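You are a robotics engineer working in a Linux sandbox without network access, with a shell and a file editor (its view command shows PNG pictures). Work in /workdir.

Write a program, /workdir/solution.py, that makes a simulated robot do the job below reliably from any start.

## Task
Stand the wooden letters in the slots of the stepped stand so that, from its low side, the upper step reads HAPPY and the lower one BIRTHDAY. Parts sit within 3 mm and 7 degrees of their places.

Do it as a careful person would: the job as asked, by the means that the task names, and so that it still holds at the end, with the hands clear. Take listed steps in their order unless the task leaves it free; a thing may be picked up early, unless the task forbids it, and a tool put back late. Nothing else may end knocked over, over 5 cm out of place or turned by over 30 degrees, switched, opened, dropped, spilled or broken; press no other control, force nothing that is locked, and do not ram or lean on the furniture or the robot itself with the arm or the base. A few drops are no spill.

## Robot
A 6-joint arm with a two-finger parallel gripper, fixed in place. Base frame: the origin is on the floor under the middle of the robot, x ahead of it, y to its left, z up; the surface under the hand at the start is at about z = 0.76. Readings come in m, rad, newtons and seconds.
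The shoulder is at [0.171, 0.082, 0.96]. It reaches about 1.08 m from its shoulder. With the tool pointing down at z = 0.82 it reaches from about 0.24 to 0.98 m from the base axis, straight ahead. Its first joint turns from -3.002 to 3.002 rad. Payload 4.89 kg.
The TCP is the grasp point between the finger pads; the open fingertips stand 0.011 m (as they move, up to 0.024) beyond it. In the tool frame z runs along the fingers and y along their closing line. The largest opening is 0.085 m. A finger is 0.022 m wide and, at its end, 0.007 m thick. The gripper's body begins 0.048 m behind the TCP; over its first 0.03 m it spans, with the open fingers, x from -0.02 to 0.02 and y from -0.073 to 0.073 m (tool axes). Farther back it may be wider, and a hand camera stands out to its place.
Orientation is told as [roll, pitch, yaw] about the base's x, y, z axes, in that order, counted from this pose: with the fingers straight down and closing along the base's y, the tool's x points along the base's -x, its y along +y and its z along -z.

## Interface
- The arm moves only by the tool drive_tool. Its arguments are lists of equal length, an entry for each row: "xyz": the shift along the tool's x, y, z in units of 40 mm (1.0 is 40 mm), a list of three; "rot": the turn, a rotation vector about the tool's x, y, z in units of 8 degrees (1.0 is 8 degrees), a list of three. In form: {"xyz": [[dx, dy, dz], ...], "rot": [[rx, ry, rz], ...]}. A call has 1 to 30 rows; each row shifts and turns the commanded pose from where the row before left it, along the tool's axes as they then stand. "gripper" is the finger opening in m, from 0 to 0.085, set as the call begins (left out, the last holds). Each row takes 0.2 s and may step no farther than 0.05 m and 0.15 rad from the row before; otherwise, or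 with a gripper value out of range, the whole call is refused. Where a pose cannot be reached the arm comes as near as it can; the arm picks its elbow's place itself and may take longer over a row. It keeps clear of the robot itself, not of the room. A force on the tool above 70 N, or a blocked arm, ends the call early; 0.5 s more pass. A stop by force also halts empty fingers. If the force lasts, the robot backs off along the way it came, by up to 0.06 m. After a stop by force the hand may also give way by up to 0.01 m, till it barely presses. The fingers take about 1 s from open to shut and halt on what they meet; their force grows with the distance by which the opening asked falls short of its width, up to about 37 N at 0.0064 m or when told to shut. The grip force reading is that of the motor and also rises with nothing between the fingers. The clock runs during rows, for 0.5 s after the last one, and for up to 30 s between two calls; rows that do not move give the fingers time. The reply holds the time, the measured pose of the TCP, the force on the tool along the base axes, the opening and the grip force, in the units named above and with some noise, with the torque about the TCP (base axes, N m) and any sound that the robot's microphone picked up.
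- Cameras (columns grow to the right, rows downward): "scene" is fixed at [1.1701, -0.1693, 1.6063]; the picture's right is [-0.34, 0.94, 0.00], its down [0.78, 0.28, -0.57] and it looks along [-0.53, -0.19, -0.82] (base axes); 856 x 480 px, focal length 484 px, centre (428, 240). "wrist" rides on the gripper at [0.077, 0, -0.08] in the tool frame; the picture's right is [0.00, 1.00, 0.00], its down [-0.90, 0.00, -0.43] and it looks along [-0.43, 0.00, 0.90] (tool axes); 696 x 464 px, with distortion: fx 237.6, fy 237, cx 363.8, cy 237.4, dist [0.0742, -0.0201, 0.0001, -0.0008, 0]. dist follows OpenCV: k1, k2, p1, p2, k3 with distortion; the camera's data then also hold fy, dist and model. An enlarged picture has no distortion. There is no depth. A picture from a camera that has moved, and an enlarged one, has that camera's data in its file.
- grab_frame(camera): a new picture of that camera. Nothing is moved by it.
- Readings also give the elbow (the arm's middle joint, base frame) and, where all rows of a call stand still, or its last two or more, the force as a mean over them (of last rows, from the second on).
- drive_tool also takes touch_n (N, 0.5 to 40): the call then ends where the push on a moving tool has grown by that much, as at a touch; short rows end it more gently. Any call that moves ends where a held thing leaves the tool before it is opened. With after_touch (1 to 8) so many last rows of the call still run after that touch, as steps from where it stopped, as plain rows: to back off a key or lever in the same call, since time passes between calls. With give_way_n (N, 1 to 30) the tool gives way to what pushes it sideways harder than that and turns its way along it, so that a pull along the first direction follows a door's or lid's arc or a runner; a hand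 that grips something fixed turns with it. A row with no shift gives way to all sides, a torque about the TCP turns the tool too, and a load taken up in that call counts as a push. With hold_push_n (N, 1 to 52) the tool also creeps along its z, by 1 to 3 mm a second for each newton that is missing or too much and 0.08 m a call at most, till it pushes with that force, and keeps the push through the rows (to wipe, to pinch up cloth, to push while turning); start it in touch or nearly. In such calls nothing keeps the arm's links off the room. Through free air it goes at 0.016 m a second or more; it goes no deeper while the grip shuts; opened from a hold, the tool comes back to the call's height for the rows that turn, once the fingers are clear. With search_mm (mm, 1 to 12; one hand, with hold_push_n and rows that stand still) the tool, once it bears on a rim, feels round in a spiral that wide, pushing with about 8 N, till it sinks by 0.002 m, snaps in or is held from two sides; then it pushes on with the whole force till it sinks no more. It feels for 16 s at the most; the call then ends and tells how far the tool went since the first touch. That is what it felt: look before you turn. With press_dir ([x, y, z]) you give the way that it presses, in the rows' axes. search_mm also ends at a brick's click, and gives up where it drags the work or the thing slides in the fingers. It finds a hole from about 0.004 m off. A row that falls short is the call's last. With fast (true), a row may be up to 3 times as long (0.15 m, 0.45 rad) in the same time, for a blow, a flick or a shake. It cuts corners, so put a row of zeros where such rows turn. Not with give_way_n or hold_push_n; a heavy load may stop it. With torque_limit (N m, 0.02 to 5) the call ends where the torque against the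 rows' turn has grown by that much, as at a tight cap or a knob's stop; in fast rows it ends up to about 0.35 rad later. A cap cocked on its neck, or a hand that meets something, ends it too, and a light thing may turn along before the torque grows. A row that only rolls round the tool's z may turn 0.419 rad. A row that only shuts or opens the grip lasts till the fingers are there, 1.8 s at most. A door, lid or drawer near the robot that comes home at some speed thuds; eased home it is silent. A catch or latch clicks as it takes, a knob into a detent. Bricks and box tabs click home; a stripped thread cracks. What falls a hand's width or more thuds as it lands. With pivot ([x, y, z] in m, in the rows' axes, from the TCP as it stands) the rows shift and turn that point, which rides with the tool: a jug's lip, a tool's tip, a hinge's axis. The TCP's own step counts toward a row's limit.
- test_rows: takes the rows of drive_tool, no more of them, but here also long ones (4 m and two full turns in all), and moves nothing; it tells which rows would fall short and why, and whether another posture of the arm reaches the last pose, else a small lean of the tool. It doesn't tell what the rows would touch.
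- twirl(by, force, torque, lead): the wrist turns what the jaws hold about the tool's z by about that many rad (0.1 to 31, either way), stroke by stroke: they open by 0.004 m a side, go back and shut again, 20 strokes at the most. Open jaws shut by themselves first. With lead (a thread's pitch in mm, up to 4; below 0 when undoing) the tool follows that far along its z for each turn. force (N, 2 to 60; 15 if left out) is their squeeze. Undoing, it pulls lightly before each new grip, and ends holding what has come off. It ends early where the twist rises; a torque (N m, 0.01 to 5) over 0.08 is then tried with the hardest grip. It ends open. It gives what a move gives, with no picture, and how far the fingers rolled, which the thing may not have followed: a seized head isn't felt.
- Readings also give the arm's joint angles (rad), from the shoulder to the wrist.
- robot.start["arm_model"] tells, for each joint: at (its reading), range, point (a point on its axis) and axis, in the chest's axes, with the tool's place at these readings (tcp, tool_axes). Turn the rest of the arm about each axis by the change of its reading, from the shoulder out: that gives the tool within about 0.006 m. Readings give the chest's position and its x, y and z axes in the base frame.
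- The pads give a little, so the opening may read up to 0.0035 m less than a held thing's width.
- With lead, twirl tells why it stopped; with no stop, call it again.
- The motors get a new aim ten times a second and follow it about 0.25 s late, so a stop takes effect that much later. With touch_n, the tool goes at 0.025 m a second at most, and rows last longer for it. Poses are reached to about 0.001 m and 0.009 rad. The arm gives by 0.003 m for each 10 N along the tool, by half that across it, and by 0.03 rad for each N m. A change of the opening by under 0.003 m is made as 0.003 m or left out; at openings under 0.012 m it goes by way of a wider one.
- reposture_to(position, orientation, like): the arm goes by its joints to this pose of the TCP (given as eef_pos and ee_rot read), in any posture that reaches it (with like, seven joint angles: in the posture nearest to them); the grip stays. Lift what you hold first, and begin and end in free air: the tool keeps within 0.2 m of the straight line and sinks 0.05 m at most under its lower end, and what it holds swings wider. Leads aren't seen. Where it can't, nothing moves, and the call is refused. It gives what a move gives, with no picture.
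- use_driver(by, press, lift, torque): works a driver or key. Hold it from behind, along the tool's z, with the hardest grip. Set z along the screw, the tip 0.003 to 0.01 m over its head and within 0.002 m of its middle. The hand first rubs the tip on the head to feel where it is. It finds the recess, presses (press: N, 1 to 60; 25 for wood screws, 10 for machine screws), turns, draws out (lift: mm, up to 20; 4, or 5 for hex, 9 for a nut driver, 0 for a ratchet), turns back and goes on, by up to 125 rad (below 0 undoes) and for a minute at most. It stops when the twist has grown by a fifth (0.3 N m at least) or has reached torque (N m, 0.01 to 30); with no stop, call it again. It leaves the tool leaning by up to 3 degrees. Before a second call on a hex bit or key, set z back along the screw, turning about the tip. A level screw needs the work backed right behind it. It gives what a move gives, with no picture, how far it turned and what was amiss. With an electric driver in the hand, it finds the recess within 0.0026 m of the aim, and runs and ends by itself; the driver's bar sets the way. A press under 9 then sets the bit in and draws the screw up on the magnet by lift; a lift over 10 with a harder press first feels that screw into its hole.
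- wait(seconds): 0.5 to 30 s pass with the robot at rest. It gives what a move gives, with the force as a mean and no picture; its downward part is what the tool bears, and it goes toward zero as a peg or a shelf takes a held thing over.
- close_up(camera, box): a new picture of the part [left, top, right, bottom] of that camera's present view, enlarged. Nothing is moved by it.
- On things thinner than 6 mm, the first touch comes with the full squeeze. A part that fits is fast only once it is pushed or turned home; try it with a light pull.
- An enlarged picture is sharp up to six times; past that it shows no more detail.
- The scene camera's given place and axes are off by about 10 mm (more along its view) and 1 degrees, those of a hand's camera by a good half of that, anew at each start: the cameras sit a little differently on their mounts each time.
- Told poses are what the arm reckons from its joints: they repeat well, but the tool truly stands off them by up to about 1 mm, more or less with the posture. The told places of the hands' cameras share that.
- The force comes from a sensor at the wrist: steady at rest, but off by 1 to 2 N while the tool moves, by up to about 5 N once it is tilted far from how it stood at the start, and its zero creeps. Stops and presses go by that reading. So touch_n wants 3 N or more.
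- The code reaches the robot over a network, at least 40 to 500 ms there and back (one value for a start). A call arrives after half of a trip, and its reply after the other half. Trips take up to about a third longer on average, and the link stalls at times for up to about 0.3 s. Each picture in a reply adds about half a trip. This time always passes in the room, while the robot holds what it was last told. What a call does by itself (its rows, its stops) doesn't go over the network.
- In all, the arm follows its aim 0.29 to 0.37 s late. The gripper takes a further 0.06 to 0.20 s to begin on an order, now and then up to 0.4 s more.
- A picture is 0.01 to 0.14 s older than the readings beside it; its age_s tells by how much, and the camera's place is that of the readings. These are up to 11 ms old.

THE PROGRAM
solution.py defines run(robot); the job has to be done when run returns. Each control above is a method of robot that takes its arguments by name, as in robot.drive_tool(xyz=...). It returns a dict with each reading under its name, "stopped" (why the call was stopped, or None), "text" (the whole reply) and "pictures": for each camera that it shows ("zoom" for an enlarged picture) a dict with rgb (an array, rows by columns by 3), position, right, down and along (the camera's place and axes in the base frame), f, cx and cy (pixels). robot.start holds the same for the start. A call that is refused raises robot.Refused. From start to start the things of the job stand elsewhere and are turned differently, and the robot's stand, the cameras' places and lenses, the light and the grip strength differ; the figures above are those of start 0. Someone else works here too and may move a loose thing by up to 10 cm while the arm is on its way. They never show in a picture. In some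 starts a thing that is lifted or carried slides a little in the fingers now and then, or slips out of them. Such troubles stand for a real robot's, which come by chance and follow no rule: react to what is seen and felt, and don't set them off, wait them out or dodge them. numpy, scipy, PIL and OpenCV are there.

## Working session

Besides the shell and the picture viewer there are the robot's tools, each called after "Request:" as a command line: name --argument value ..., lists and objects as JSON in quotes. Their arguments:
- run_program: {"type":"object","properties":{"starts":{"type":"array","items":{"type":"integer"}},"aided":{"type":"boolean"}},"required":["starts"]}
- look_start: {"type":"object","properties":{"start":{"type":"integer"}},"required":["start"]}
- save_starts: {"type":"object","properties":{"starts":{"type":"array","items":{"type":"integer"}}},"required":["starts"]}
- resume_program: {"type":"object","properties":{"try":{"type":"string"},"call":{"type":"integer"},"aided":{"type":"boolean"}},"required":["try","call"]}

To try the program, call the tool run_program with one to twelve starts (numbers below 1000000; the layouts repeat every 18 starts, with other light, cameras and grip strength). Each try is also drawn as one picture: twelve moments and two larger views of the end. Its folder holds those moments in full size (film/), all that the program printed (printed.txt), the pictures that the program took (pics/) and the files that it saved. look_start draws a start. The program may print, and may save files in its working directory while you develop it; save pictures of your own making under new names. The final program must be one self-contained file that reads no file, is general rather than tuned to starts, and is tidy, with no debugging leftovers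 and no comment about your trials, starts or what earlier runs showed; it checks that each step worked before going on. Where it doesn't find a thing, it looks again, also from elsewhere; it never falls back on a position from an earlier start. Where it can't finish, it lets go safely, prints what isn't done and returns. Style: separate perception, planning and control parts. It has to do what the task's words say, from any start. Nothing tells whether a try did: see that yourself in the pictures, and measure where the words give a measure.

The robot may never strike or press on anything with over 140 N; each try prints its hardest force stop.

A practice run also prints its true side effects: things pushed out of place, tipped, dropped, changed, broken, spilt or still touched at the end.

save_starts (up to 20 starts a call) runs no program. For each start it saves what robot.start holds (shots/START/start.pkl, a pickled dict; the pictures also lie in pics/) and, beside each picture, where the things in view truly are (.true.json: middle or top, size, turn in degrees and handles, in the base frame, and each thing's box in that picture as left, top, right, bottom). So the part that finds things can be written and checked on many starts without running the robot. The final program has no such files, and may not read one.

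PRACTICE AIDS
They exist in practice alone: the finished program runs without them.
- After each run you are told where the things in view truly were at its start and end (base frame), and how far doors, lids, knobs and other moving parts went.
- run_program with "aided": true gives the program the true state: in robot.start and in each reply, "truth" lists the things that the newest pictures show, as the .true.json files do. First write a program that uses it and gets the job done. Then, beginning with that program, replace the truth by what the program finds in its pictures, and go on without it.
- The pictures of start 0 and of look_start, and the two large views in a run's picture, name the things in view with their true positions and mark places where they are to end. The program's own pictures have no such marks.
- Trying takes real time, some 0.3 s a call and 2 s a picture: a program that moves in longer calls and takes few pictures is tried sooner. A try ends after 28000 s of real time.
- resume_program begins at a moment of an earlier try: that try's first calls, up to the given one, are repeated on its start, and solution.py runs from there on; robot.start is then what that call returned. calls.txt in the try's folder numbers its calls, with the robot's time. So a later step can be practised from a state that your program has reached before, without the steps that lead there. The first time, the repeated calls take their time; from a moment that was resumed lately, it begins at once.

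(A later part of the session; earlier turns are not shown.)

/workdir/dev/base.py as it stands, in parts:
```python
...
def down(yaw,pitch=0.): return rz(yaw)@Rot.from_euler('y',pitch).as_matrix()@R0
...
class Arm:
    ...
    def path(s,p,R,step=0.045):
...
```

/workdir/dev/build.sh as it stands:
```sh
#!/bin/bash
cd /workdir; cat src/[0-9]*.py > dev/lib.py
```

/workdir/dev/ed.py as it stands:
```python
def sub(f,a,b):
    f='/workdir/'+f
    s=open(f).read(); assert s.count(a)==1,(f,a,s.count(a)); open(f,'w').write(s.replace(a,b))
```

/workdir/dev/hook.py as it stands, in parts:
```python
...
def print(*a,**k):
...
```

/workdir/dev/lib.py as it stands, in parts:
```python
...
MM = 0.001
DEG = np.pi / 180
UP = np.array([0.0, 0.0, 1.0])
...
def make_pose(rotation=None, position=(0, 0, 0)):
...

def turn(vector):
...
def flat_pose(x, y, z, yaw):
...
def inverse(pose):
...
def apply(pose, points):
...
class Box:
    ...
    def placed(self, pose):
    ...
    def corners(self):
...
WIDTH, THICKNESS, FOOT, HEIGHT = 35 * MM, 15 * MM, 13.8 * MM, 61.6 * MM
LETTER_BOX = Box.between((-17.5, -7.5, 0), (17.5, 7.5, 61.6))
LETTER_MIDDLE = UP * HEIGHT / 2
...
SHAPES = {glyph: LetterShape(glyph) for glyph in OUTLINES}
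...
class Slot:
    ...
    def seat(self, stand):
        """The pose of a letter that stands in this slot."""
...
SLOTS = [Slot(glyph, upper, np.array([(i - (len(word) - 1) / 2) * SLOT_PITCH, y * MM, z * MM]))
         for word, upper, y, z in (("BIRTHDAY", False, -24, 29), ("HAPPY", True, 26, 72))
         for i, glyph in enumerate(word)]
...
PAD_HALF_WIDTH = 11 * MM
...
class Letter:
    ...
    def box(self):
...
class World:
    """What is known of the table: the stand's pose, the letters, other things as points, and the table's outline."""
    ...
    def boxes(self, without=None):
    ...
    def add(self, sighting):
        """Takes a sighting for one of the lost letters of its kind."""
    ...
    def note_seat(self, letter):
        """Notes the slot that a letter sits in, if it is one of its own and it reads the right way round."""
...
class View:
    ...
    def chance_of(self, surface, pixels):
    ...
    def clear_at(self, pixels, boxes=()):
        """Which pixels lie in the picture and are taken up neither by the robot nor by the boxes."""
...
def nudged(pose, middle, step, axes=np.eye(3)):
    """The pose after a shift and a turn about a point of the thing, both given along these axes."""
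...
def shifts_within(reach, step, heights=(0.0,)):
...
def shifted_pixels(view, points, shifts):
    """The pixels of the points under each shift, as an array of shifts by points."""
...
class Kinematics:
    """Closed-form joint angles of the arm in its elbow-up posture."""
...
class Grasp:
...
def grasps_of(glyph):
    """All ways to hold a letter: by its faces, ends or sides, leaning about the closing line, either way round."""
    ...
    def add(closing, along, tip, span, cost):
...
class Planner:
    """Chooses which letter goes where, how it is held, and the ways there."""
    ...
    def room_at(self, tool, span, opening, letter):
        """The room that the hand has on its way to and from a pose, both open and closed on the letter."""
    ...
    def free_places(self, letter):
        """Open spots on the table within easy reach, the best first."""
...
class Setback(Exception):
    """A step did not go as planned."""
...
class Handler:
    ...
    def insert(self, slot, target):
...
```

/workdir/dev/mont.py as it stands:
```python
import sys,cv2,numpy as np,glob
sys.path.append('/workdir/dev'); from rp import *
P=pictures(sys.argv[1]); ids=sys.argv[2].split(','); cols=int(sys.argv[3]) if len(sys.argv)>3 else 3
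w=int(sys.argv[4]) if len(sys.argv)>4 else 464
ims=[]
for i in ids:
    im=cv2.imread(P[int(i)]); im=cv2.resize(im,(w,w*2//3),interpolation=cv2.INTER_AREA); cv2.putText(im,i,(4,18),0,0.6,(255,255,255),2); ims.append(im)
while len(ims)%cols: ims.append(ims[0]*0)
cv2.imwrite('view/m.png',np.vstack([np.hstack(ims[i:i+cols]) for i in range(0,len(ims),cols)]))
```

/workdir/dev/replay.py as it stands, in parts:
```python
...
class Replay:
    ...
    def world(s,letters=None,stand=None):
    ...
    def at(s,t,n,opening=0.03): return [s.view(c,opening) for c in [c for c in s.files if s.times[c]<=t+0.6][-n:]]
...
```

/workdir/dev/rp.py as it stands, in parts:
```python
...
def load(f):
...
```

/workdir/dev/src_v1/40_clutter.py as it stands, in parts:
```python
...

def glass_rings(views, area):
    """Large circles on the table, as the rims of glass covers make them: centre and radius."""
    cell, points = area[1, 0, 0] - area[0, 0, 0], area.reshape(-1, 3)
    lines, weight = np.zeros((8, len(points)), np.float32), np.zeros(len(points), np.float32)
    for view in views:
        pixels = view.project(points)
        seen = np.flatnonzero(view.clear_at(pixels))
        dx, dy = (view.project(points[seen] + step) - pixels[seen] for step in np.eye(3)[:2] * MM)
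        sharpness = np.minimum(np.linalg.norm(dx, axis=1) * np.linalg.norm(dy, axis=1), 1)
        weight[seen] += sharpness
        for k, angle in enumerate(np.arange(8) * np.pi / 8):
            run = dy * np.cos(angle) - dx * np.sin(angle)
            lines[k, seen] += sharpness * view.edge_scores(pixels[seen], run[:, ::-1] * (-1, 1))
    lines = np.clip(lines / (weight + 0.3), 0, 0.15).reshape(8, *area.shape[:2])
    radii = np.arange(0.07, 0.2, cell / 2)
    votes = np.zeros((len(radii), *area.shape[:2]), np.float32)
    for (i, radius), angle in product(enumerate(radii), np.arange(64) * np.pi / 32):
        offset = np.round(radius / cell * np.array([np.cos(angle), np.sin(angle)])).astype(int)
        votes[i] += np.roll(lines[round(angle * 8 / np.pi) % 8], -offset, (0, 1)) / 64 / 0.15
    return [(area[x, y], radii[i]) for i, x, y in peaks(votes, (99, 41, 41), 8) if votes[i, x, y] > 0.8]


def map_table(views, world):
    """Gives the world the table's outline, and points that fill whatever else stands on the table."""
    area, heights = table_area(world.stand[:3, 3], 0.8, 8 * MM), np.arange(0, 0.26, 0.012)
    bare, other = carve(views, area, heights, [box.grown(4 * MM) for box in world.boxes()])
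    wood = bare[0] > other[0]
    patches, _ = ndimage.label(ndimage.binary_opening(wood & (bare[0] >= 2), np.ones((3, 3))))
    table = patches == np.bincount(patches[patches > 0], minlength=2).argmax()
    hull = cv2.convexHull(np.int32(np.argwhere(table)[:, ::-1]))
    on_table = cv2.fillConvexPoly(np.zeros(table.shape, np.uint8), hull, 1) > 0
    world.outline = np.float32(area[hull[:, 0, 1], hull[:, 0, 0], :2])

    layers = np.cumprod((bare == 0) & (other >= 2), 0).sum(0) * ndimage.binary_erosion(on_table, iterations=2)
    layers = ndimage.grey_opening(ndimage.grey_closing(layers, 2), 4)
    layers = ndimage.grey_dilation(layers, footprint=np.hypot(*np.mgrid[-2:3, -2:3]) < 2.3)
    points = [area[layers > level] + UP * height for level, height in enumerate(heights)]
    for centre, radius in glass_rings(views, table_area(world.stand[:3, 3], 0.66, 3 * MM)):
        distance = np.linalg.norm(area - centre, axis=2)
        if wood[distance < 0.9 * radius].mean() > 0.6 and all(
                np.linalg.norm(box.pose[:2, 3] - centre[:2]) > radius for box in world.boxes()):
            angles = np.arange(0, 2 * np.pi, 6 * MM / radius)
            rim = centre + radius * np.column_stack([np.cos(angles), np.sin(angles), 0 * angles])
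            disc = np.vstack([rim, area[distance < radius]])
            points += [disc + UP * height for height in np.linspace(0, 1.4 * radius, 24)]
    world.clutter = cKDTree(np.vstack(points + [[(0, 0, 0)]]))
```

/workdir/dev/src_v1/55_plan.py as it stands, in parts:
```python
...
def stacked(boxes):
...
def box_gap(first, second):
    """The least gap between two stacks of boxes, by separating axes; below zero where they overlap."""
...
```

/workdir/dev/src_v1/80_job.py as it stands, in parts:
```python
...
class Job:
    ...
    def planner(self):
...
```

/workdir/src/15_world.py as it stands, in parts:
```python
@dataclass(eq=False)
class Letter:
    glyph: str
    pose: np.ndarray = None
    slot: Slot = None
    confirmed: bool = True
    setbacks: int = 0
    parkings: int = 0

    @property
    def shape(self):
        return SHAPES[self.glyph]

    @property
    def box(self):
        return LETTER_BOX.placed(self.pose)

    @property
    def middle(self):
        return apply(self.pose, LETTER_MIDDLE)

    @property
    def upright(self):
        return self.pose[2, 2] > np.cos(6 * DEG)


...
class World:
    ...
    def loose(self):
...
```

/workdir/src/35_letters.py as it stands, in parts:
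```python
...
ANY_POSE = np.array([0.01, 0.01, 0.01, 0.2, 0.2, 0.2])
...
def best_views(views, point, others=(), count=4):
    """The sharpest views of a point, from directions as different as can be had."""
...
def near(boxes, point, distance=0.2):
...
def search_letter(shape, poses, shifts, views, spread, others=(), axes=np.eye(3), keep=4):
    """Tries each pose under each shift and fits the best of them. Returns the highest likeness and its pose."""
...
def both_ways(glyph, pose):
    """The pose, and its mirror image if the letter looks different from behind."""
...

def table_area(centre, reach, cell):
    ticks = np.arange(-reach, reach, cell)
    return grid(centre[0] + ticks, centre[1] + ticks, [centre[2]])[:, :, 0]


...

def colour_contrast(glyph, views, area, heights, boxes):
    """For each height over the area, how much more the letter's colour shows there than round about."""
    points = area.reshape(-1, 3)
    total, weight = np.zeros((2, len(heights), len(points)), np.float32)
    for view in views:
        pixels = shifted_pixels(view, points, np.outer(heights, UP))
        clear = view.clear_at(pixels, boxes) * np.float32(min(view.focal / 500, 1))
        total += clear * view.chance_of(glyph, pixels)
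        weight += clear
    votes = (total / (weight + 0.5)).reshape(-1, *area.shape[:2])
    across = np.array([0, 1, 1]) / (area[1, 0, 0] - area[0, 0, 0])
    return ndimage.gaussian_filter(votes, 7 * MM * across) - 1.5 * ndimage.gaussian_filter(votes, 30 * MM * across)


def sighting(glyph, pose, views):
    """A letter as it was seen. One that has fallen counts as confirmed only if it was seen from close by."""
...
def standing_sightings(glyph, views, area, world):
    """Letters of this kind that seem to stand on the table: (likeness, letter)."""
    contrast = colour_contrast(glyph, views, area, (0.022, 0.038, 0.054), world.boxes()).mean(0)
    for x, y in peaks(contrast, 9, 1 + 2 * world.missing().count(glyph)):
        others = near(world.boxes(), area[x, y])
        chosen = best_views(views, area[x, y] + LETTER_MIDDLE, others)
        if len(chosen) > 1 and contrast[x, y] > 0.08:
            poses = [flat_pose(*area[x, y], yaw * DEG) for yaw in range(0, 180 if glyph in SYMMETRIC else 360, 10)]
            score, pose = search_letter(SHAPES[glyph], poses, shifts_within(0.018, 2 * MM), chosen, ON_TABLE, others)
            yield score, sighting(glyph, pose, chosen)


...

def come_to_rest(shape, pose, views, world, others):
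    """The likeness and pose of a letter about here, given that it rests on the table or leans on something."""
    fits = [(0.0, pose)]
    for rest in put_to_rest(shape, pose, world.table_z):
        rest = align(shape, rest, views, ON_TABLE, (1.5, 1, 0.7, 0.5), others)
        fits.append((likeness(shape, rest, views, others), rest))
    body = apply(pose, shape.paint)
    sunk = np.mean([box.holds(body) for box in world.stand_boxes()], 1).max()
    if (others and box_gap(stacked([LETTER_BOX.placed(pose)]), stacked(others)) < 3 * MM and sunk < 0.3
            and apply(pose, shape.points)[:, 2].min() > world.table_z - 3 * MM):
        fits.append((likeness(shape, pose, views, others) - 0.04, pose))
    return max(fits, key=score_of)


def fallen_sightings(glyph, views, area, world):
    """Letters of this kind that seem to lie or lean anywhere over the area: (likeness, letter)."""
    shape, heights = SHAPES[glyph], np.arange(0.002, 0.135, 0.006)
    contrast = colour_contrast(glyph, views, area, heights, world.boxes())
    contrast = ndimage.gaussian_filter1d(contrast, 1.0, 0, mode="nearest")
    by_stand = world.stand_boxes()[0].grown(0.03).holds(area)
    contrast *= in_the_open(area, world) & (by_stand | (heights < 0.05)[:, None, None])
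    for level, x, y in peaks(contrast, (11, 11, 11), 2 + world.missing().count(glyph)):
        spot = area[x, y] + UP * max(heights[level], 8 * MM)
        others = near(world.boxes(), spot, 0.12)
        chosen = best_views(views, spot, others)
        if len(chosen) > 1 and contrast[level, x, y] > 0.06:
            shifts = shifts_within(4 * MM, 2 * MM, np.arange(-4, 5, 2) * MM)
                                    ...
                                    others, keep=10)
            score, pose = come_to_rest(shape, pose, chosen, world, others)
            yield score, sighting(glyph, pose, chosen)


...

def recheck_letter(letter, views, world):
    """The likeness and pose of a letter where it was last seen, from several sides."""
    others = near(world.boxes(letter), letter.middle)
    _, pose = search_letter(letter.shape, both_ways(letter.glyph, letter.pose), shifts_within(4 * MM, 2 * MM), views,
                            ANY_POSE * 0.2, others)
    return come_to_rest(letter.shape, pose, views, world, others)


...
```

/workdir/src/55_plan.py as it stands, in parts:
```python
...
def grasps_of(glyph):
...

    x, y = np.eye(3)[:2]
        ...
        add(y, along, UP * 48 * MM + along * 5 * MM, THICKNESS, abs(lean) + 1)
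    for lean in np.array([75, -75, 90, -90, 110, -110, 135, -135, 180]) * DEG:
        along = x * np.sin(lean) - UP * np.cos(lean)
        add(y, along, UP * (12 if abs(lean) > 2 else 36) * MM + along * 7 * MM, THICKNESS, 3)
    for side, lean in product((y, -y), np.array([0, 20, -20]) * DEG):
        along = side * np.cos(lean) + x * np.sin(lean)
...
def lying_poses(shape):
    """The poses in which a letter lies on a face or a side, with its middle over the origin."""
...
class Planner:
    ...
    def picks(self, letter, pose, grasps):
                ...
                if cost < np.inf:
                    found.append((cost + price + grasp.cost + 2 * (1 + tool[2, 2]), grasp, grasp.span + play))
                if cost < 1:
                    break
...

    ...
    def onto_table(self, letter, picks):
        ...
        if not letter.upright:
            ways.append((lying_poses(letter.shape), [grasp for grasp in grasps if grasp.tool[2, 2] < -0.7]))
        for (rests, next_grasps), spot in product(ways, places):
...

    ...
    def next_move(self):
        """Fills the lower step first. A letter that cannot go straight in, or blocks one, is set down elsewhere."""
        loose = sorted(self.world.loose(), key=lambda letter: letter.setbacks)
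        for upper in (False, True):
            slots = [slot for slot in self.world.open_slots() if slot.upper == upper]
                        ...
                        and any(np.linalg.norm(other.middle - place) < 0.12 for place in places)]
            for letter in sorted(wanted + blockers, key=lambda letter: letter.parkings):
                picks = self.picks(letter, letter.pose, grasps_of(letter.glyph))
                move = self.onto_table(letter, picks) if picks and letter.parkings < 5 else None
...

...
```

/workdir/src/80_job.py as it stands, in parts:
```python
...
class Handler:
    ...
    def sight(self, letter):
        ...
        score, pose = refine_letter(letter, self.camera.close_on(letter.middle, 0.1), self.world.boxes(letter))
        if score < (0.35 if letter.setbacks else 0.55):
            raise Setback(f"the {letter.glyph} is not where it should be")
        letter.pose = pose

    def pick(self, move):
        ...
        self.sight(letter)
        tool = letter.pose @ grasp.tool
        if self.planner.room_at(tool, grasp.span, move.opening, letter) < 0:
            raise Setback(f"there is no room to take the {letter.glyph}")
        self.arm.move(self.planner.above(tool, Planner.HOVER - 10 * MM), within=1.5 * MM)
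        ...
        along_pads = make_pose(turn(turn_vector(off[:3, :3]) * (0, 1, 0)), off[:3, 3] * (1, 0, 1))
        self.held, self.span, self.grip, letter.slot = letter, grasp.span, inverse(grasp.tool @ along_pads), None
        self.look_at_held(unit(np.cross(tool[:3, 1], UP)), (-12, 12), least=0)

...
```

View /workdir/view/m.png

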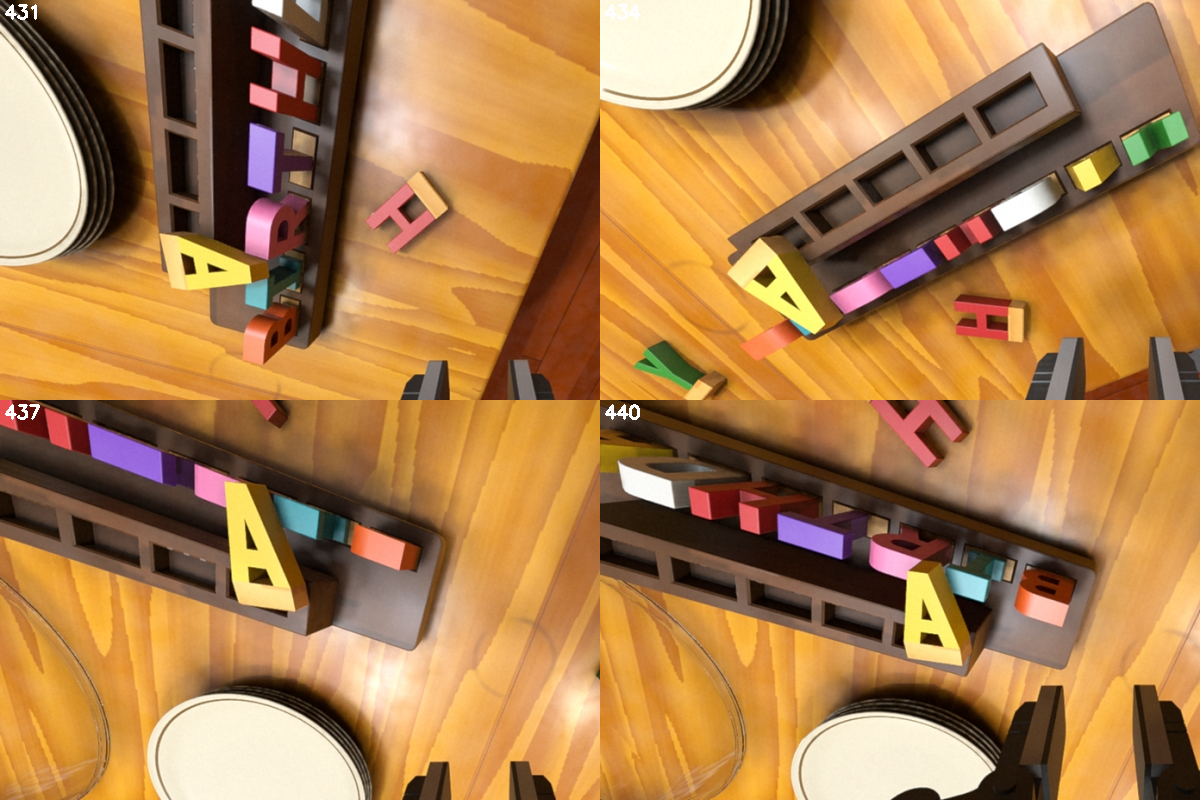

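```bash
cd /workdir; python3 - <<'E'
import sys; sys.path.insert(0,'dev')
from ed import sub
sub('src/35_letters.py','''def colour_contrast(glyph, views, area, heights, boxes):
    """For each height over the area, how much more the letter's colour shows there than round about."""
    points = area.reshape(-1, 3)
    total, weight = np.zeros((2, len(heights), len(points)), np.float32)
    for view in views:
        pixels = shifted_pixels(view, points, np.outer(heights, UP))
        clear = view.clear_at(pixels, boxes) * np.float32(min(view.focal / 500, 1))
        total += clear * view.chance_of(glyph, pixels)
        weight += clear
''','''def colour_contrast(glyph, views, area, heights, world):
    """For each height over the area, how much more the letter's colour shows there than round about. Known things
    are left out where they may hide that height, and so are known letters of the same colour."""
    points = area.reshape(-1, 3)
    twins = [letter.box for letter in world.letters if letter.glyph == glyph]
    tops = [(box.corners()[:, 2].max() - world.table_z, box) for box in world.boxes()]
    total, weight = np.zeros((2, len(heights), len(points)), np.float32)
    for view, (level, height) in product(views, enumerate(heights)):
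        pixels = shifted_pixels(view, points, UP[None] * height)[0]
        clear = view.clear_at(pixels, twins + [box for top, box in tops if top > height + 0.03])
        clear = clear * np.float32(min(view.focal / 500, 1))
        total[level] += clear * view.chance_of(glyph, pixels)
        weight[level] += clear
''')
sub('src/35_letters.py','colour_contrast(glyph, views, area, (0.022, 0.038, 0.054), world.boxes())','colour_contrast(glyph, views, area, (0.022, 0.038, 0.054), world)')
sub('src/35_letters.py','colour_contrast(glyph, views, area, heights, world.boxes())','colour_contrast(glyph, views, area, heights, world)')
E
dev/build.sh
cat > dev/t8.py <<'E'
import sys,json; sys.path.insert(0,'/workdir/dev')
from replay import *
cases=[('017_start58',980,8,'A','BIRTHDAY',(-97,-3,86)),('017_start58',1031,24,'A','BIRTHDAY',(-97,-3,86)),('017_start58',1251,8,'A','BIRTHDAY',(-97,-3,86)),('017_start58',1398,8,'A','BIRTHDAY',(-97,-3,86)),
('017_start52',446,8,'D','',(-157,162,8)),('017_start60',1010,8,'D','BIRTH',(52,-79,8)),('017_start60',1068,24,'D','BIRTH',(52,-79,8)),('017_start60',1146,8,'D','BIRTH',(210,-66,8))]
for k in map(int,sys.argv[1:]):
    run,t,n,g,seated,true=cases[k]
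    r=Replay(run); w=r.world(letters=[])
    for s in SLOTS[:len(seated)]: w.add(Letter(s.glyph,s.seat(w.stand)))
    V=r.at(t,n); p=apply(w.stand,np.array(true)*MM); t0=time.time()
    area=table_area(np.r_[p[:2]+0.03,w.table_z],0.3 if n==8 else 0.7,5*MM)
    out=[(round(float(s),2),np.int32(apply(inverse(w.stand),l.middle)*1000).tolist()) for s,l in fallen_sightings(g,V,area,w)]
    print(k,run,t,g,true,out,round(time.time()-t0,1),[v.call for v in best_views(V,p,w.boxes())],flush=True)
E
export OMP_NUM_THREADS=1; (python3 dev/t8.py 0 1 2 3 > /tmp/a0.txt 2>&1 &  python3 dev/t8.py 4 5 6 7 > /tmp/a1.txt 2>&1; wait); cat /tmp/a0.txt /tmp/a1.txt
```

```text
0 017_start58 980 A (-97, -3, 86) [(0.79, [-95, -2, 83])] 10.0 [437, 434, 431, 440]
1 017_start58 1031 A (-97, -3, 86) [(0.81, [-96, -2, 83])] 14.2 [464, 467]
2 017_start58 1251 A (-97, -3, 86) [(0.8, [-96, -2, 83]), (0.0, [-121, -50, 138])] 14.4 [586, 583, 589]
3 017_start58 1398 A (-97, -3, 86) [(0.74, [-95, -2, 83]), (0.0, [-161, 0, 41])] 16.1 [638, 644, 641, 635]
4 017_start52 446 D (-157, 162, 8) [(0.51, [-156, 161, 7]), (0.0, [-120, 131, 30])] 17.2 [135, 152, 149, 139]
5 017_start60 1010 D (52, -79, 8) [(0.57, [52, -65, 7])] 11.5 [387, 377, 380]
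6 017_start60 1068 D (52, -79, 8) [(0.63, [51, -79, 7]), (0.0, [603, 327, 31])] 24.2 [387, 407, 411, 394]
7 017_start60 1146 D (210, -66, 8) [] 0.8 [435]
```

```bash
cd /workdir; awk '$2>1120 && $2<1147' runs/017_start60/calls.txt | tr '\n' ';'; awk '$1>=1068 && $1<1150' runs/017_start60/log.txt | cut -c1-150; python3 dev/mont.py 017_start60 387,377,380,435,432,429 3 464
```

```text
428 1120.3 s drive_tool;429 1122.5 s drive_tool;430 1124.5 s drive_tool;431 1128.8 s drive_tool;432 1129.0 s close_up;433 1129.3 s close_up;434 1133.7 s drive_tool;435 1133.8 s close_up;436 1134.1 s close_up;437 1140.5 s drive_tool;438 1140.7 s close_up;439 1141.0 s close_up;440 1146.2 s drive_tool;441 1146.3 s close_up;442 1146.6 s close_up;1068   stand 0.82 -0.1 0.2 -0.0 | -0.0 0.0 0.0
1068    seated []
1068    standi []
1068    fallen [(0.5, 'D', [52, -64, 7], 90, -90)]
1068 LOOKED 24 A71 P74 Y72 I79 H60 P71 B71 T69 R66 A74 Y81 H64 missing [] [('A', [149, -79, 12], 104, 0), ('Y', [-247, -114, 7], 90, -90), ('H', [-85,
1068 TRUTH differs [('D', [52.0, -79.0, 8.0], 14)]
1068 MOVE D park 35 tilt 30 cost 3.5 [ 0.646 -0.257  0.766] real 1232
1107   sight D 0.39 -0.3 0.1 0.4 | 0.0 -0.2 0.0
1114   along 12 D 0.4 0.4 0.1 -0.6 | 0.0 0.0 0.0
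1119 >> Setback: the arm stopped in row 18: the held thing left the tool.
1120 >> Setback: the D has slipped out of the fingers.
1146   stand 0.79 0.2 -0.2 -0.0 | 0.0 0.0 0.0
1146    seated []
1146    standi []
1146    fallen []
1146 LOOKED 8 A71 Y65 I78 H65 B69 T74 R77 A75 Y78 H74 missing ['D'] [('A', [149, -79, 13], 104, 0), ('Y', [-247, -114, 7], 90, -90), ('H', [-85, -87, 
1146 TRUTH differs [('D', [210.0, -66.0, 8.0], 9000)]Traceback (most recent call last):
  File "/workdir/dev/mont.py", line 7, in <module>
    im=cv2.imread(P[int(i)]); im=cv2.resize(im,(w,w*2//3),interpolation=cv2.INTER_AREA); cv2.putText(im,i,(4,18),0,0.6,(255,255,255),2); ims.append(im)
                  ~^^^^^^^^
KeyError: 429
```

View /workdir/view/m.png

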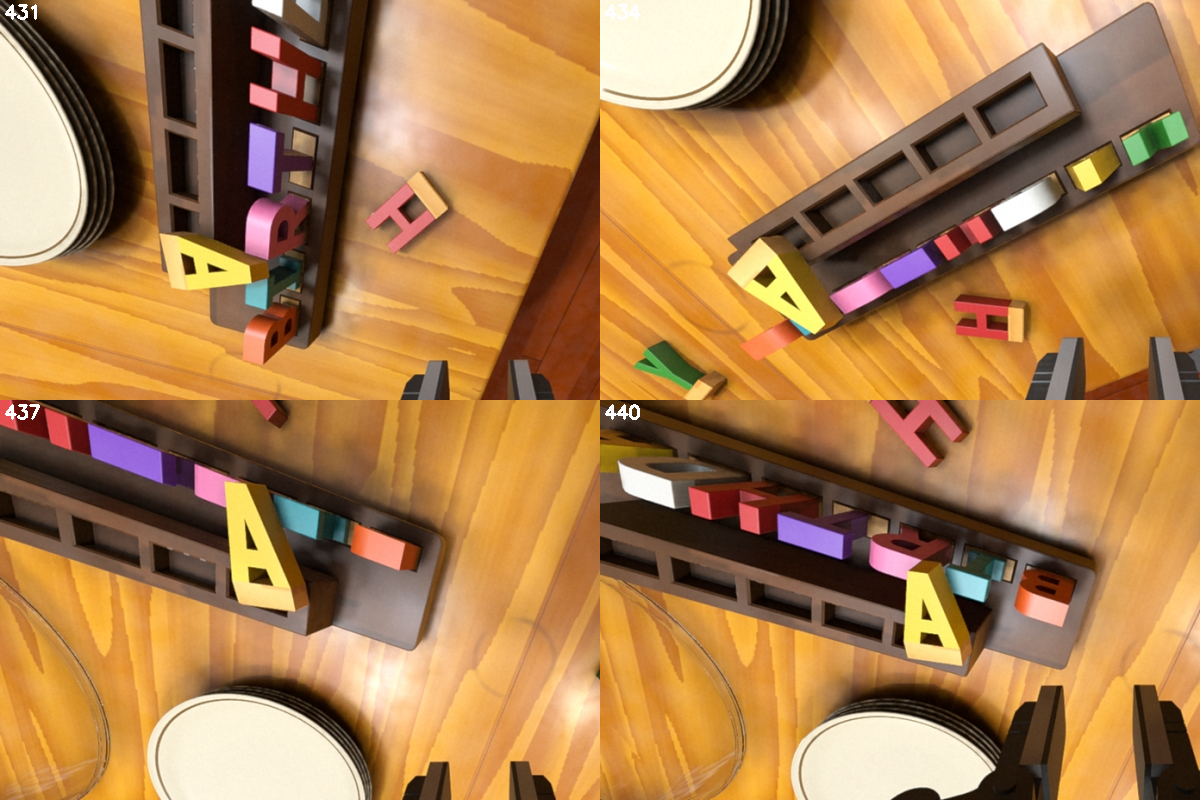

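```bash
cd /workdir; python3 dev/mont.py 017_start60 387,377,380,421 2 500 || (awk '$2>1100 && $2<1116' runs/017_start60/calls.txt)
```

```text
420 1101.1 s drive_tool
421 1106.6 s drive_tool
422 1106.8 s close_up
423 1108.4 s drive_tool
424 1112.1 s drive_tool
425 1113.9 s drive_tool
426 1114.1 s close_upTraceback (most recent call last):
  File "/workdir/dev/mont.py", line 7, in <module>
    im=cv2.imread(P[int(i)]); im=cv2.resize(im,(w,w*2//3),interpolation=cv2.INTER_AREA); cv2.putText(im,i,(4,18),0,0.6,(255,255,255),2); ims.append(im)
                  ~^^^^^^^^
KeyError: 421
```

View /workdir/view/m.png

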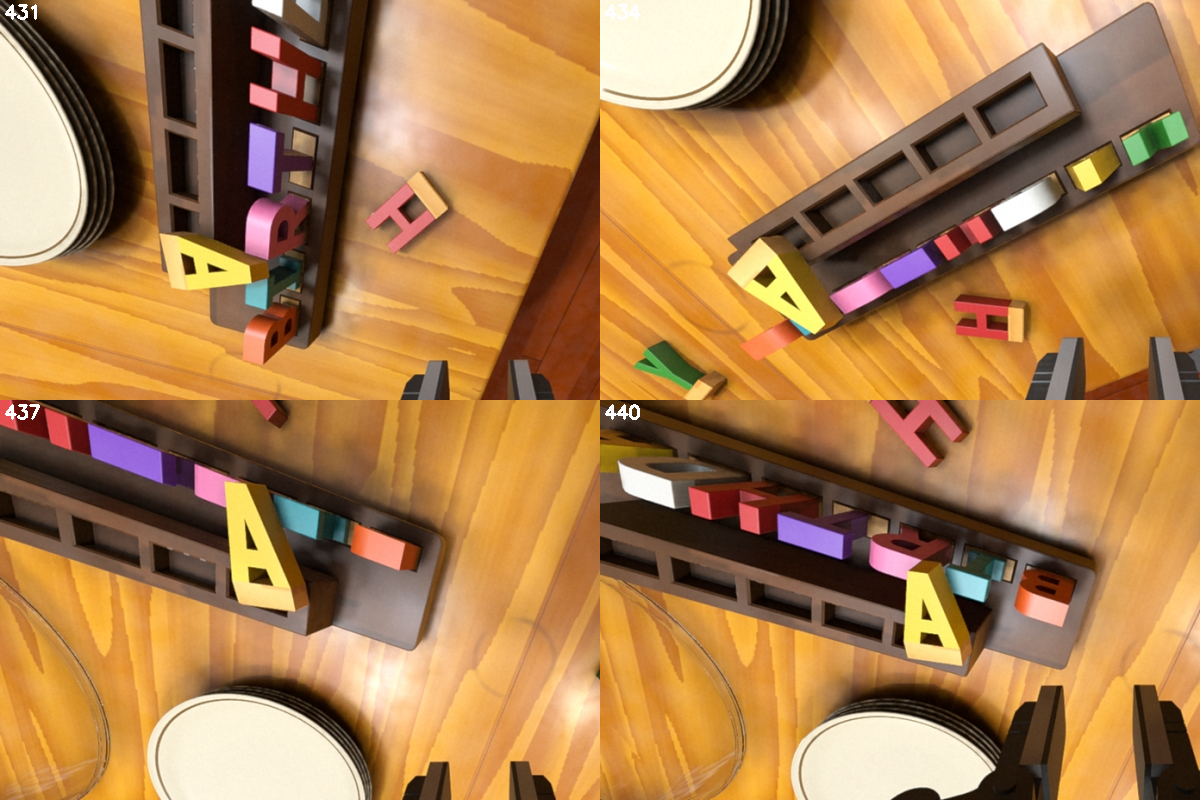

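```bash
cd /workdir; python3 - <<'E'
import sys; sys.path.insert(0,'dev')
from ed import sub
sub('src/35_letters.py','''def table_area(centre, reach, cell):''','''def look_alikes(pose):
    """The pose, and those in which the painted part of a letter takes up the same room."""
    glyph_middle = UP * (FOOT + HEIGHT) / 2
    return [pose] + [nudged(pose, glyph_middle, np.r_[0, 0, 0, axis * np.pi]) for axis in pose[:3, :3].T]


def table_area(centre, reach, cell):''')
sub('src/35_letters.py','''            score, pose = come_to_rest(shape, pose, chosen, world, others)
            yield score, sighting(glyph, pose, chosen)
''','''            score, pose = settle(shape, pose, chosen, world, others)
            yield score, sighting(glyph, pose, chosen)
''')
sub('src/35_letters.py','''def come_to_rest(shape, pose, views, world, others):
    """The likeness and pose of a letter about here, given that it rests on the table or leans on something."""
    fits = [(0.0, pose)]
''','''def settle(shape, guess, views, world, others):
    """The likeness and pose of a letter about here, whichever way round, given that it rests on the table or
    leans on something."""
    _, pose = search_letter(shape, look_alikes(guess), shifts_within(4 * MM, 2 * MM), views, ANY_POSE * 0.2, others)
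    fits = [(0.0, pose)]
''')
sub('src/35_letters.py','''def recheck_letter(letter, views, world):
    """The likeness and pose of a letter where it was last seen, from several sides."""
    others = near(world.boxes(letter), letter.middle)
    _, pose = search_letter(letter.shape, both_ways(letter.glyph, letter.pose), shifts_within(4 * MM, 2 * MM), views,
                            ANY_POSE * 0.2, others)
    return come_to_rest(letter.shape, pose, views, world, others)
''','''def recheck_letter(letter, views, world):
    """The likeness and pose of a letter where it was last seen, from several sides."""
    return settle(letter.shape, letter.pose, views, world, near(world.boxes(letter), letter.middle))
''')
# grasps
sub('src/55_plan.py','''    for lean in np.array([75, -75, 90, -90, 110, -110, 135, -135, 180]) * DEG:
        along = x * np.sin(lean) - UP * np.cos(lean)
        add(y, along, UP * (12 if abs(lean) > 2 else 36) * MM + along * 7 * MM, THICKNESS, 3)
''','''    for (down, depth), lean, height in product(SHAPES[glyph].rests, np.array([0, 25, -25, 42, -42, 57, -57]) * DEG,
                                               np.array([40, 26, 9]) * MM):
        if not down[1] and down[2] > -0.5:
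            # For a letter on its side or head: as deep as the table under it allows.
            free = depth - height * down[2] - 3.5 * MM - PAD_HALF_WIDTH * abs(np.sin(lean))
            along = turn(y * lean) @ down
            add(y, along, UP * height + along * min(free / np.cos(lean), 12 * MM), THICKNESS, 3 + 20 * abs(height - 0.026))
''')
sub('src/55_plan.py','''                    found.append((cost + price + grasp.cost + 2 * (1 + tool[2, 2]), grasp, grasp.span + play))
''','''                    price += 2 * (1 + tool[2, 2]) + 4 * sum(tool[:3, 2] @ balk > 0.95 for balk in letter.balks)
                    found.append((cost + price + grasp.cost, grasp, grasp.span + play))
''')
sub('src/55_plan.py','''            for letter in sorted(wanted + blockers, key=lambda letter: letter.parkings):
''','''            for letter in sorted(wanted + blockers, key=lambda one: 3 * one.upright + one.parkings + one.setbacks):
''')
sub('src/55_plan.py','''        loose = sorted(self.world.loose(), key=lambda letter: letter.setbacks)
''','''        loose = self.world.loose()
''')
sub('src/15_world.py','''class Letter:
    glyph: str
''','''class Letter:
    """A letter, with what has gone wrong with it: balks are the directions from which the hand could not take it."""
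    glyph: str
''')
sub('src/15_world.py','''    parkings: int = 0
''','''    parkings: int = 0
    poor_sights: int = 0
    balks: list = field(default_factory=list)
''')
sub('src/80_job.py','''        if score < (0.35 if letter.setbacks else 0.55):
            raise Setback(f"the {letter.glyph} is not where it should be")
        letter.pose = pose
''','''        if score < max(0.55 - 0.1 * letter.poor_sights, 0.35):
            letter.poor_sights += 1
            raise Setback(f"the {letter.glyph} is not where it should be")
        letter.pose = pose
''')
sub('src/80_job.py','''        tool = letter.pose @ grasp.tool
        if self.planner.room_at''','''        tool = letter.pose @ grasp.tool
        letter.balks.append(tool[:3, 2])
        if self.planner.room_at''')
sub('src/80_job.py','''        self.held, self.span, self.grip, letter.slot = letter, grasp.span, inverse(grasp.tool @ along_pads), None
''','''        self.held, self.span, self.grip = letter, grasp.span, inverse(grasp.tool @ along_pads)
        letter.slot, letter.poor_sights, letter.balks = None, 0, []
''')
sub('src/40_clutter.py','''    layers = np.cumprod((bare == 0) & (other >= 2), 0).sum(0) * ndimage.binary_erosion(on_table, iterations=2)
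    layers = ndimage.grey_opening(ndimage.grey_closing(layers, 2), 4)
    layers = ndimage.grey_dilation(layers, footprint=np.hypot(*np.mgrid[-2:3, -2:3]) < 2.3)
''','''    layers = column_heights((bare == 0) & (other >= 2) & ndimage.binary_erosion(on_table, iterations=2))
''')
sub('src/40_clutter.py','''def glass_rings(views, area):''','''def column_heights(solid, flared_layers=8):
    """How many layers high things stand over each cell, with a margin. Low things may flare out like a bowl."""
    def tidied(layers, margin):
        layers = ndimage.grey_opening(ndimage.grey_closing(layers, 2), 4)
        return ndimage.grey_dilation(layers, footprint=np.hypot(*np.mgrid[-2:3, -2:3]) < margin)

    layer, flared = ndimage.binary_opening(solid[0], np.ones((3, 3))), np.zeros(solid.shape[1:], int)
    for level in range(flared_layers):
        layer = solid[level] & ndimage.binary_dilation(layer)
        flared[layer] = level + 1
    return np.maximum(tidied(np.cumprod(solid, 0).sum(0), 2.3), tidied(flared, 1.5))


def glass_rings(views, area):''')
E
dev/build.sh; export OMP_NUM_THREADS=1; (python3 dev/t8.py 0 1 3  > /tmp/a0.txt 2>&1 &  python3 dev/t8.py 4 5 6 > /tmp/a1.txt 2>&1; wait); cat /tmp/a0.txt /tmp/a1.txt; for f in runs/017_start55/world1634.npy runs/017_start60/world1786.npy; do python3 dev/t3.py $f | grep -v np.float; done
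```

```text
0 017_start58 980 A (-97, -3, 86) [(0.79, [-95, -2, 83])] 11.5 [437, 434, 431, 440]
1 017_start58 1031 A (-97, -3, 86) [(0.81, [-96, -2, 83])] 11.5 [464, 467]
3 017_start58 1398 A (-97, -3, 86) [(0.74, [-95, -2, 83]), (0.0, [-172, 4, 47])] 16.2 [638, 644, 641, 635]
4 017_start52 446 D (-157, 162, 8) [(0.51, [-156, 161, 7]), (0.0, [-120, 131, 30])] 17.3 [135, 152, 149, 139]
5 017_start60 1010 D (52, -79, 8) [(0.66, [51, -79, 7])] 11.6 [387, 377, 380]
6 017_start60 1068 D (52, -79, 8) [(0.63, [51, -79, 7]), (0.0, [604, 328, 30])] 23.1 [387, 407, 411, 394]
['A']
0.9 A None 4.8 0.015 [ 0.88  0.   -0.47] [[0.0, 0.0, 1.0], [0.56, -0.23, 0.76]]
0.7 A slot 1.1 0.015 [ 0.  0. -1.] [[0.0, 0.0, 1.0], [0.78, -0.25, 0.82]]
[]
```

```bash
cd /workdir; cat > dev/t9.py <<'E'
import sys; sys.path.insert(0,'/workdir/dev')
from lib import *
import pickle,time,glob
d=np.load(sys.argv[1],allow_pickle=True).item()
w=World(d['stand'],clutter=cKDTree(d['clutter']),outline=d['outline'])
for g,p in d['letters']: w.add(Letter(g,p))
st=pickle.load(open(glob.glob('/workdir/shots/*/start.pkl')[0],'rb'))
P=Planner(w,Kinematics(st))
l=w.loose()[0]; print(l.glyph,np.round(inverse(w.stand)@l.pose,3))
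for g in grasps_of(l.glyph):
    t=l.pose@g.tool
    if t[2,2]<-0.47 and abs(t[2,1])<0.8:
        r=P.room_at(t,g.span,g.span+0.008,l)
        if r>-0.003: print(round(g.span*1000),np.round(g.tool[:3,2],2),np.round(g.tool[:3,3]*1000),round(g.cost,1),round(r*1000,1))
picks=P.picks(l,l.pose,grasps_of(l.glyph)); print(len(picks), len(P.free_places(l)))
E
OMP_NUM_THREADS=1 python3 dev/t9.py runs/017_start55/world1634.npy; cat runs/017_start55/log.txt | head -1; python3 - <<'E'
import pickle,glob,numpy as np
for f in sorted(glob.glob('/workdir/shots/*/start.pkl'))[:20]:
    st=pickle.load(open(f,'rb')); print(f.split('/')[-2],np.round(np.array(st['arm_model']['point'][0])+st['chest position'],3),end='; ')
E
```

```text
A [[ 0.203  0.544  0.814  0.116]
 [ 0.131 -0.839  0.528 -0.114]
 [ 0.97  -0.    -0.242  0.02 ]
 [ 0.     0.     0.     1.   ]]
15 [-0.97  0.    0.24] [17.  0. 36.] 3.3 -0.8
15 [-0.97  0.    0.24] [17.  0. 36.] 3.3 -0.8
15 [-0.97  0.    0.24] [13.  0. 23.] 3.0 4.4
15 [-0.97  0.    0.24] [13.  0. 23.] 3.0 4.4
15 [-0.97  0.    0.24] [12.  0.  6.] 3.3 9.2
15 [-0.97  0.    0.24] [12.  0.  6.] 3.3 9.2
15 [-0.78  0.    0.63] [17.  0. 26.] 3.3 6.6
15 [-0.78  0.    0.63] [17.  0. 26.] 3.3 6.6
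15 [-0.78  0.    0.63] [14.  0. 15.] 3.0 6.6
15 [-0.78  0.    0.63] [14.  0. 15.] 3.0 6.6
15 [-0.78  0.    0.63] [10.  0.  1.] 3.3 6.6
15 [-0.78  0.    0.63] [10.  0.  1.] 3.3 6.6
15 [-0.98  0.   -0.19] [13.  0. 12.] 3.3 -0.8
15 [-0.98  0.   -0.19] [13.  0. 12.] 3.3 -0.8
15 [-0.56  0.    0.83] [14.  0. 20.] 3.3 6.6
15 [-0.56  0.    0.83] [14.  0. 20.] 3.3 6.6
15 [-0.56  0.    0.83] [11.  0.  9.] 3.0 6.6
15 [-0.56  0.    0.83] [11.  0.  9.] 3.0 6.6
15 [-0.56  0.    0.83] [ 8.  0. -3.] 3.3 6.6
15 [-0.56  0.    0.83] [ 8.  0. -3.] 3.3 6.6
18 12
63 calibrated 14 [ 0.4396 -0.5214  0.7582] -135.21 [0.7  0.78 0.83]
0 [ 0.06 -0.    0.96]; 1 [0.06 0.   0.96]; 10 [ 0.06 -0.    0.96]; 11 [ 0.06 -0.    0.96]; 12 [ 0.06 -0.    0.96]; 13 [ 0.06 -0.    0.96]; 14 [ 0.06 -0.    0.96]; 15 [0.06 0.   0.96]; 16 [ 0.06 -0.    0.96]; 17 [0.06 0.   0.96]; 2 [0.06 0.   0.96]; 3 [ 0.06 -0.    0.96]; 4 [ 0.06 -0.    0.96]; 5 [0.06 0.   0.96]; 6 [ 0.06 -0.    0.96]; 7 [0.06 0.   0.96]; 8 [ 0.06 -0.    0.96]; 9 [0.06 0.   0.96]; 
```

```bash
cd /workdir; python3 - <<'E'
import sys; sys.path.insert(0,'dev')
from ed import sub
sub('src/55_plan.py','grasp.tool[2, 2] < -0.7]','grasp.tool[2, 2] < -0.55]')
E
dev/build.sh; OMP_NUM_THREADS=1 python3 dev/t3.py runs/017_start55/world1634.npy | grep -v np.float
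cat > dev/t10.py <<'E'
# random resting poses of fallen letters near the stand: does the planner get them home?
from ds import *
rng=np.random.default_rng(int(sys.argv[1])); n=0
for trial in range(int(sys.argv[2])):
    i=rng.integers(18); D=load(i); w0=pickle.load(open(f'/tmp/world{i}.pkl','rb'))
    w=World(w0.stand,clutter=w0.clutter,outline=w0.outline); P=Planner(w,Kinematics(D['start']))
    k=rng.integers(13)
    for s in SLOTS[:8] if k<8 else SLOTS:
        if s is not SLOTS[k]: w.add(Letter(s.glyph,s.seat(w.stand)))
    g=SLOTS[k].glyph; sh=SHAPES[g]
    rests=lying_poses(sh)
    if rng.random()<0.1 and g!='A': rests=[make_pose(turn([np.pi,0,0]),UP*HEIGHT)]
    rest=rests[rng.integers(len(rests))]
    while True:
        xy=(rng.uniform(-0.26,0.26),rng.uniform(-0.11,0.1))
        pose=w.stand@flat_pose(*xy,0,rng.uniform(0,6.3))@rest
        gap=box_gap(stacked([LETTER_BOX.placed(pose)]),stacked(w.boxes()))
        if 0<gap and w.clutter.query(apply(pose,LETTER_MIDDLE))[0]>0.03: break
    w.add(Letter(g,pose)); log=[]; t=time.time()
    for _ in range(6):
        m=P.next_move()
        if not m: break
        log.append(f"{'slot' if m.slot else 'park' if m.target[2,2]>.9 else 'lay'}{round(m.grasp.span*1000)}")
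        m.letter.pose=m.target; m.letter.parkings+=1; w.note_seat(m.letter)
    ok=not w.loose(); n+=ok
    if not ok or len(log)>3: print('ok ' if ok else 'BAD',i,g,'up' if k>=8 else 'low',np.round(np.array(xy)*1000),'gap',round(gap*1000),'zaxis',np.round((inverse(w.stand)@pose)[:3,2],2),'rest',np.round(rest[2,:3],1),log,round(time.time()-t),flush=True)
print(n)
E
cd dev; export OMP_NUM_THREADS=1; (timeout 560 python3 t10.py 1 50 > /tmp/a0.txt 2>&1 &  timeout 560 python3 t10.py 2 50 > /tmp/a1.txt 2>&1; wait); cat /tmp/a0.txt /tmp/a1.txt
```

```text
3.3 A None 4.7 0.015 [-0.97  0.    0.24] [[-0.49, -0.84, -0.24], [0.27, -0.47, 0.78]]
0.6 A None 4.9 0.015 [-0.88  0.   -0.47] [[0.0, 0.0, 1.0], [0.26, -0.5, 0.76]]
0.6 A slot 1.1 0.015 [ 0.  0. -1.] [[0.0, 0.0, 1.0], [0.49, -0.51, 0.82]]
[]
BAD 5 I low [59. 83.] gap 23 zaxis [-0.96 -0.25 -0.11] rest [ 1.   0.  -0.1] [] 1
BAD 13 A up [-228.   25.] gap 7 zaxis [-0.79 -0.61  0.  ] rest [-0.  1.  0.] [] 0
BAD 2 H low [ 23. -69.] gap 17 zaxis [-1.    0.01  0.  ] rest [1. 0. 0.] [] 2
BAD 2 P up [217.  35.] gap 14 zaxis [-0.01  1.    0.  ] rest [-0.  1.  0.] [] 0
BAD 4 P up [ 13. -79.] gap 1 zaxis [0.2  0.98 0.  ] rest [-0. -1.  0.] [] 0
BAD 12 R low [-3. 94.] gap 26 zaxis [-0.97 -0.23  0.  ] rest [-0. -1.  0.] [] 0
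BAD 4 A low [-151.   80.] gap 4 zaxis [ 0.11 -0.99  0.  ] rest [-0.  1.  0.] [] 0
BAD 0 D low [32. 73.] gap 10 zaxis [ 0. -0. -1.] rest [ 0.  0. -1.] [] 20
BAD 16 T low [241. -55.] gap 48 zaxis [-0.21 -0.98  0.  ] rest [-1.  0.  0.] ['lay15', 'lay15', 'lay15', 'lay15', 'lay15'] 25
41
BAD 15 T low [-212.   16.] gap 15 zaxis [-0.12 -0.99  0.  ] rest [-1.  0.  0.] [] 0
BAD 8 I low [36. 92.] gap 23 zaxis [ 0.97 -0.23  0.  ] rest [-0. -1.  0.] [] 0
BAD 1 A up [79. 90.] gap 14 zaxis [-0.82  0.57  0.  ] rest [-0. -1.  0.] [] 0
BAD 3 A up [118.  81.] gap 2 zaxis [-0.13  0.96 -0.24] rest [-1.   0.  -0.2] [] 0
BAD 9 H low [-113.   94.] gap 21 zaxis [ 0.57 -0.82  0.  ] rest [1. 0. 0.] [] 1
BAD 2 T low [83. 86.] gap 9 zaxis [-0.79 -0.61  0.  ] rest [-0. -1.  0.] [] 0
BAD 7 H up [-79.  68.] gap 7 zaxis [0.95 0.31 0.  ] rest [-1.  0.  0.] [] 1
BAD 0 R low [54. 82.] gap 3 zaxis [-0.47 -0.88  0.  ] rest [-0.  1.  0.] [] 0
BAD 15 I low [146. -99.] gap 39 zaxis [ 0.95  0.28 -0.11] rest [ 1.   0.  -0.1] [] 0
BAD 8 H low [-175.   78.] gap 9 zaxis [ 0.96 -0.28  0.  ] rest [-0.  1.  0.] [] 0
BAD 13 I low [155.  99.] gap 21 zaxis [-0.23  0.97  0.  ] rest [-0. -1.  0.] [] 0
BAD 2 Y up [-67. -68.] gap 13 zaxis [ 0.99  0.12 -0.  ] rest [ 1.  0. -0.] [] 1
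BAD 11 Y low [82. 56.] gap 1 zaxis [ 0. -0. -1.] rest [ 0.  0. -1.] [] 2
37
```

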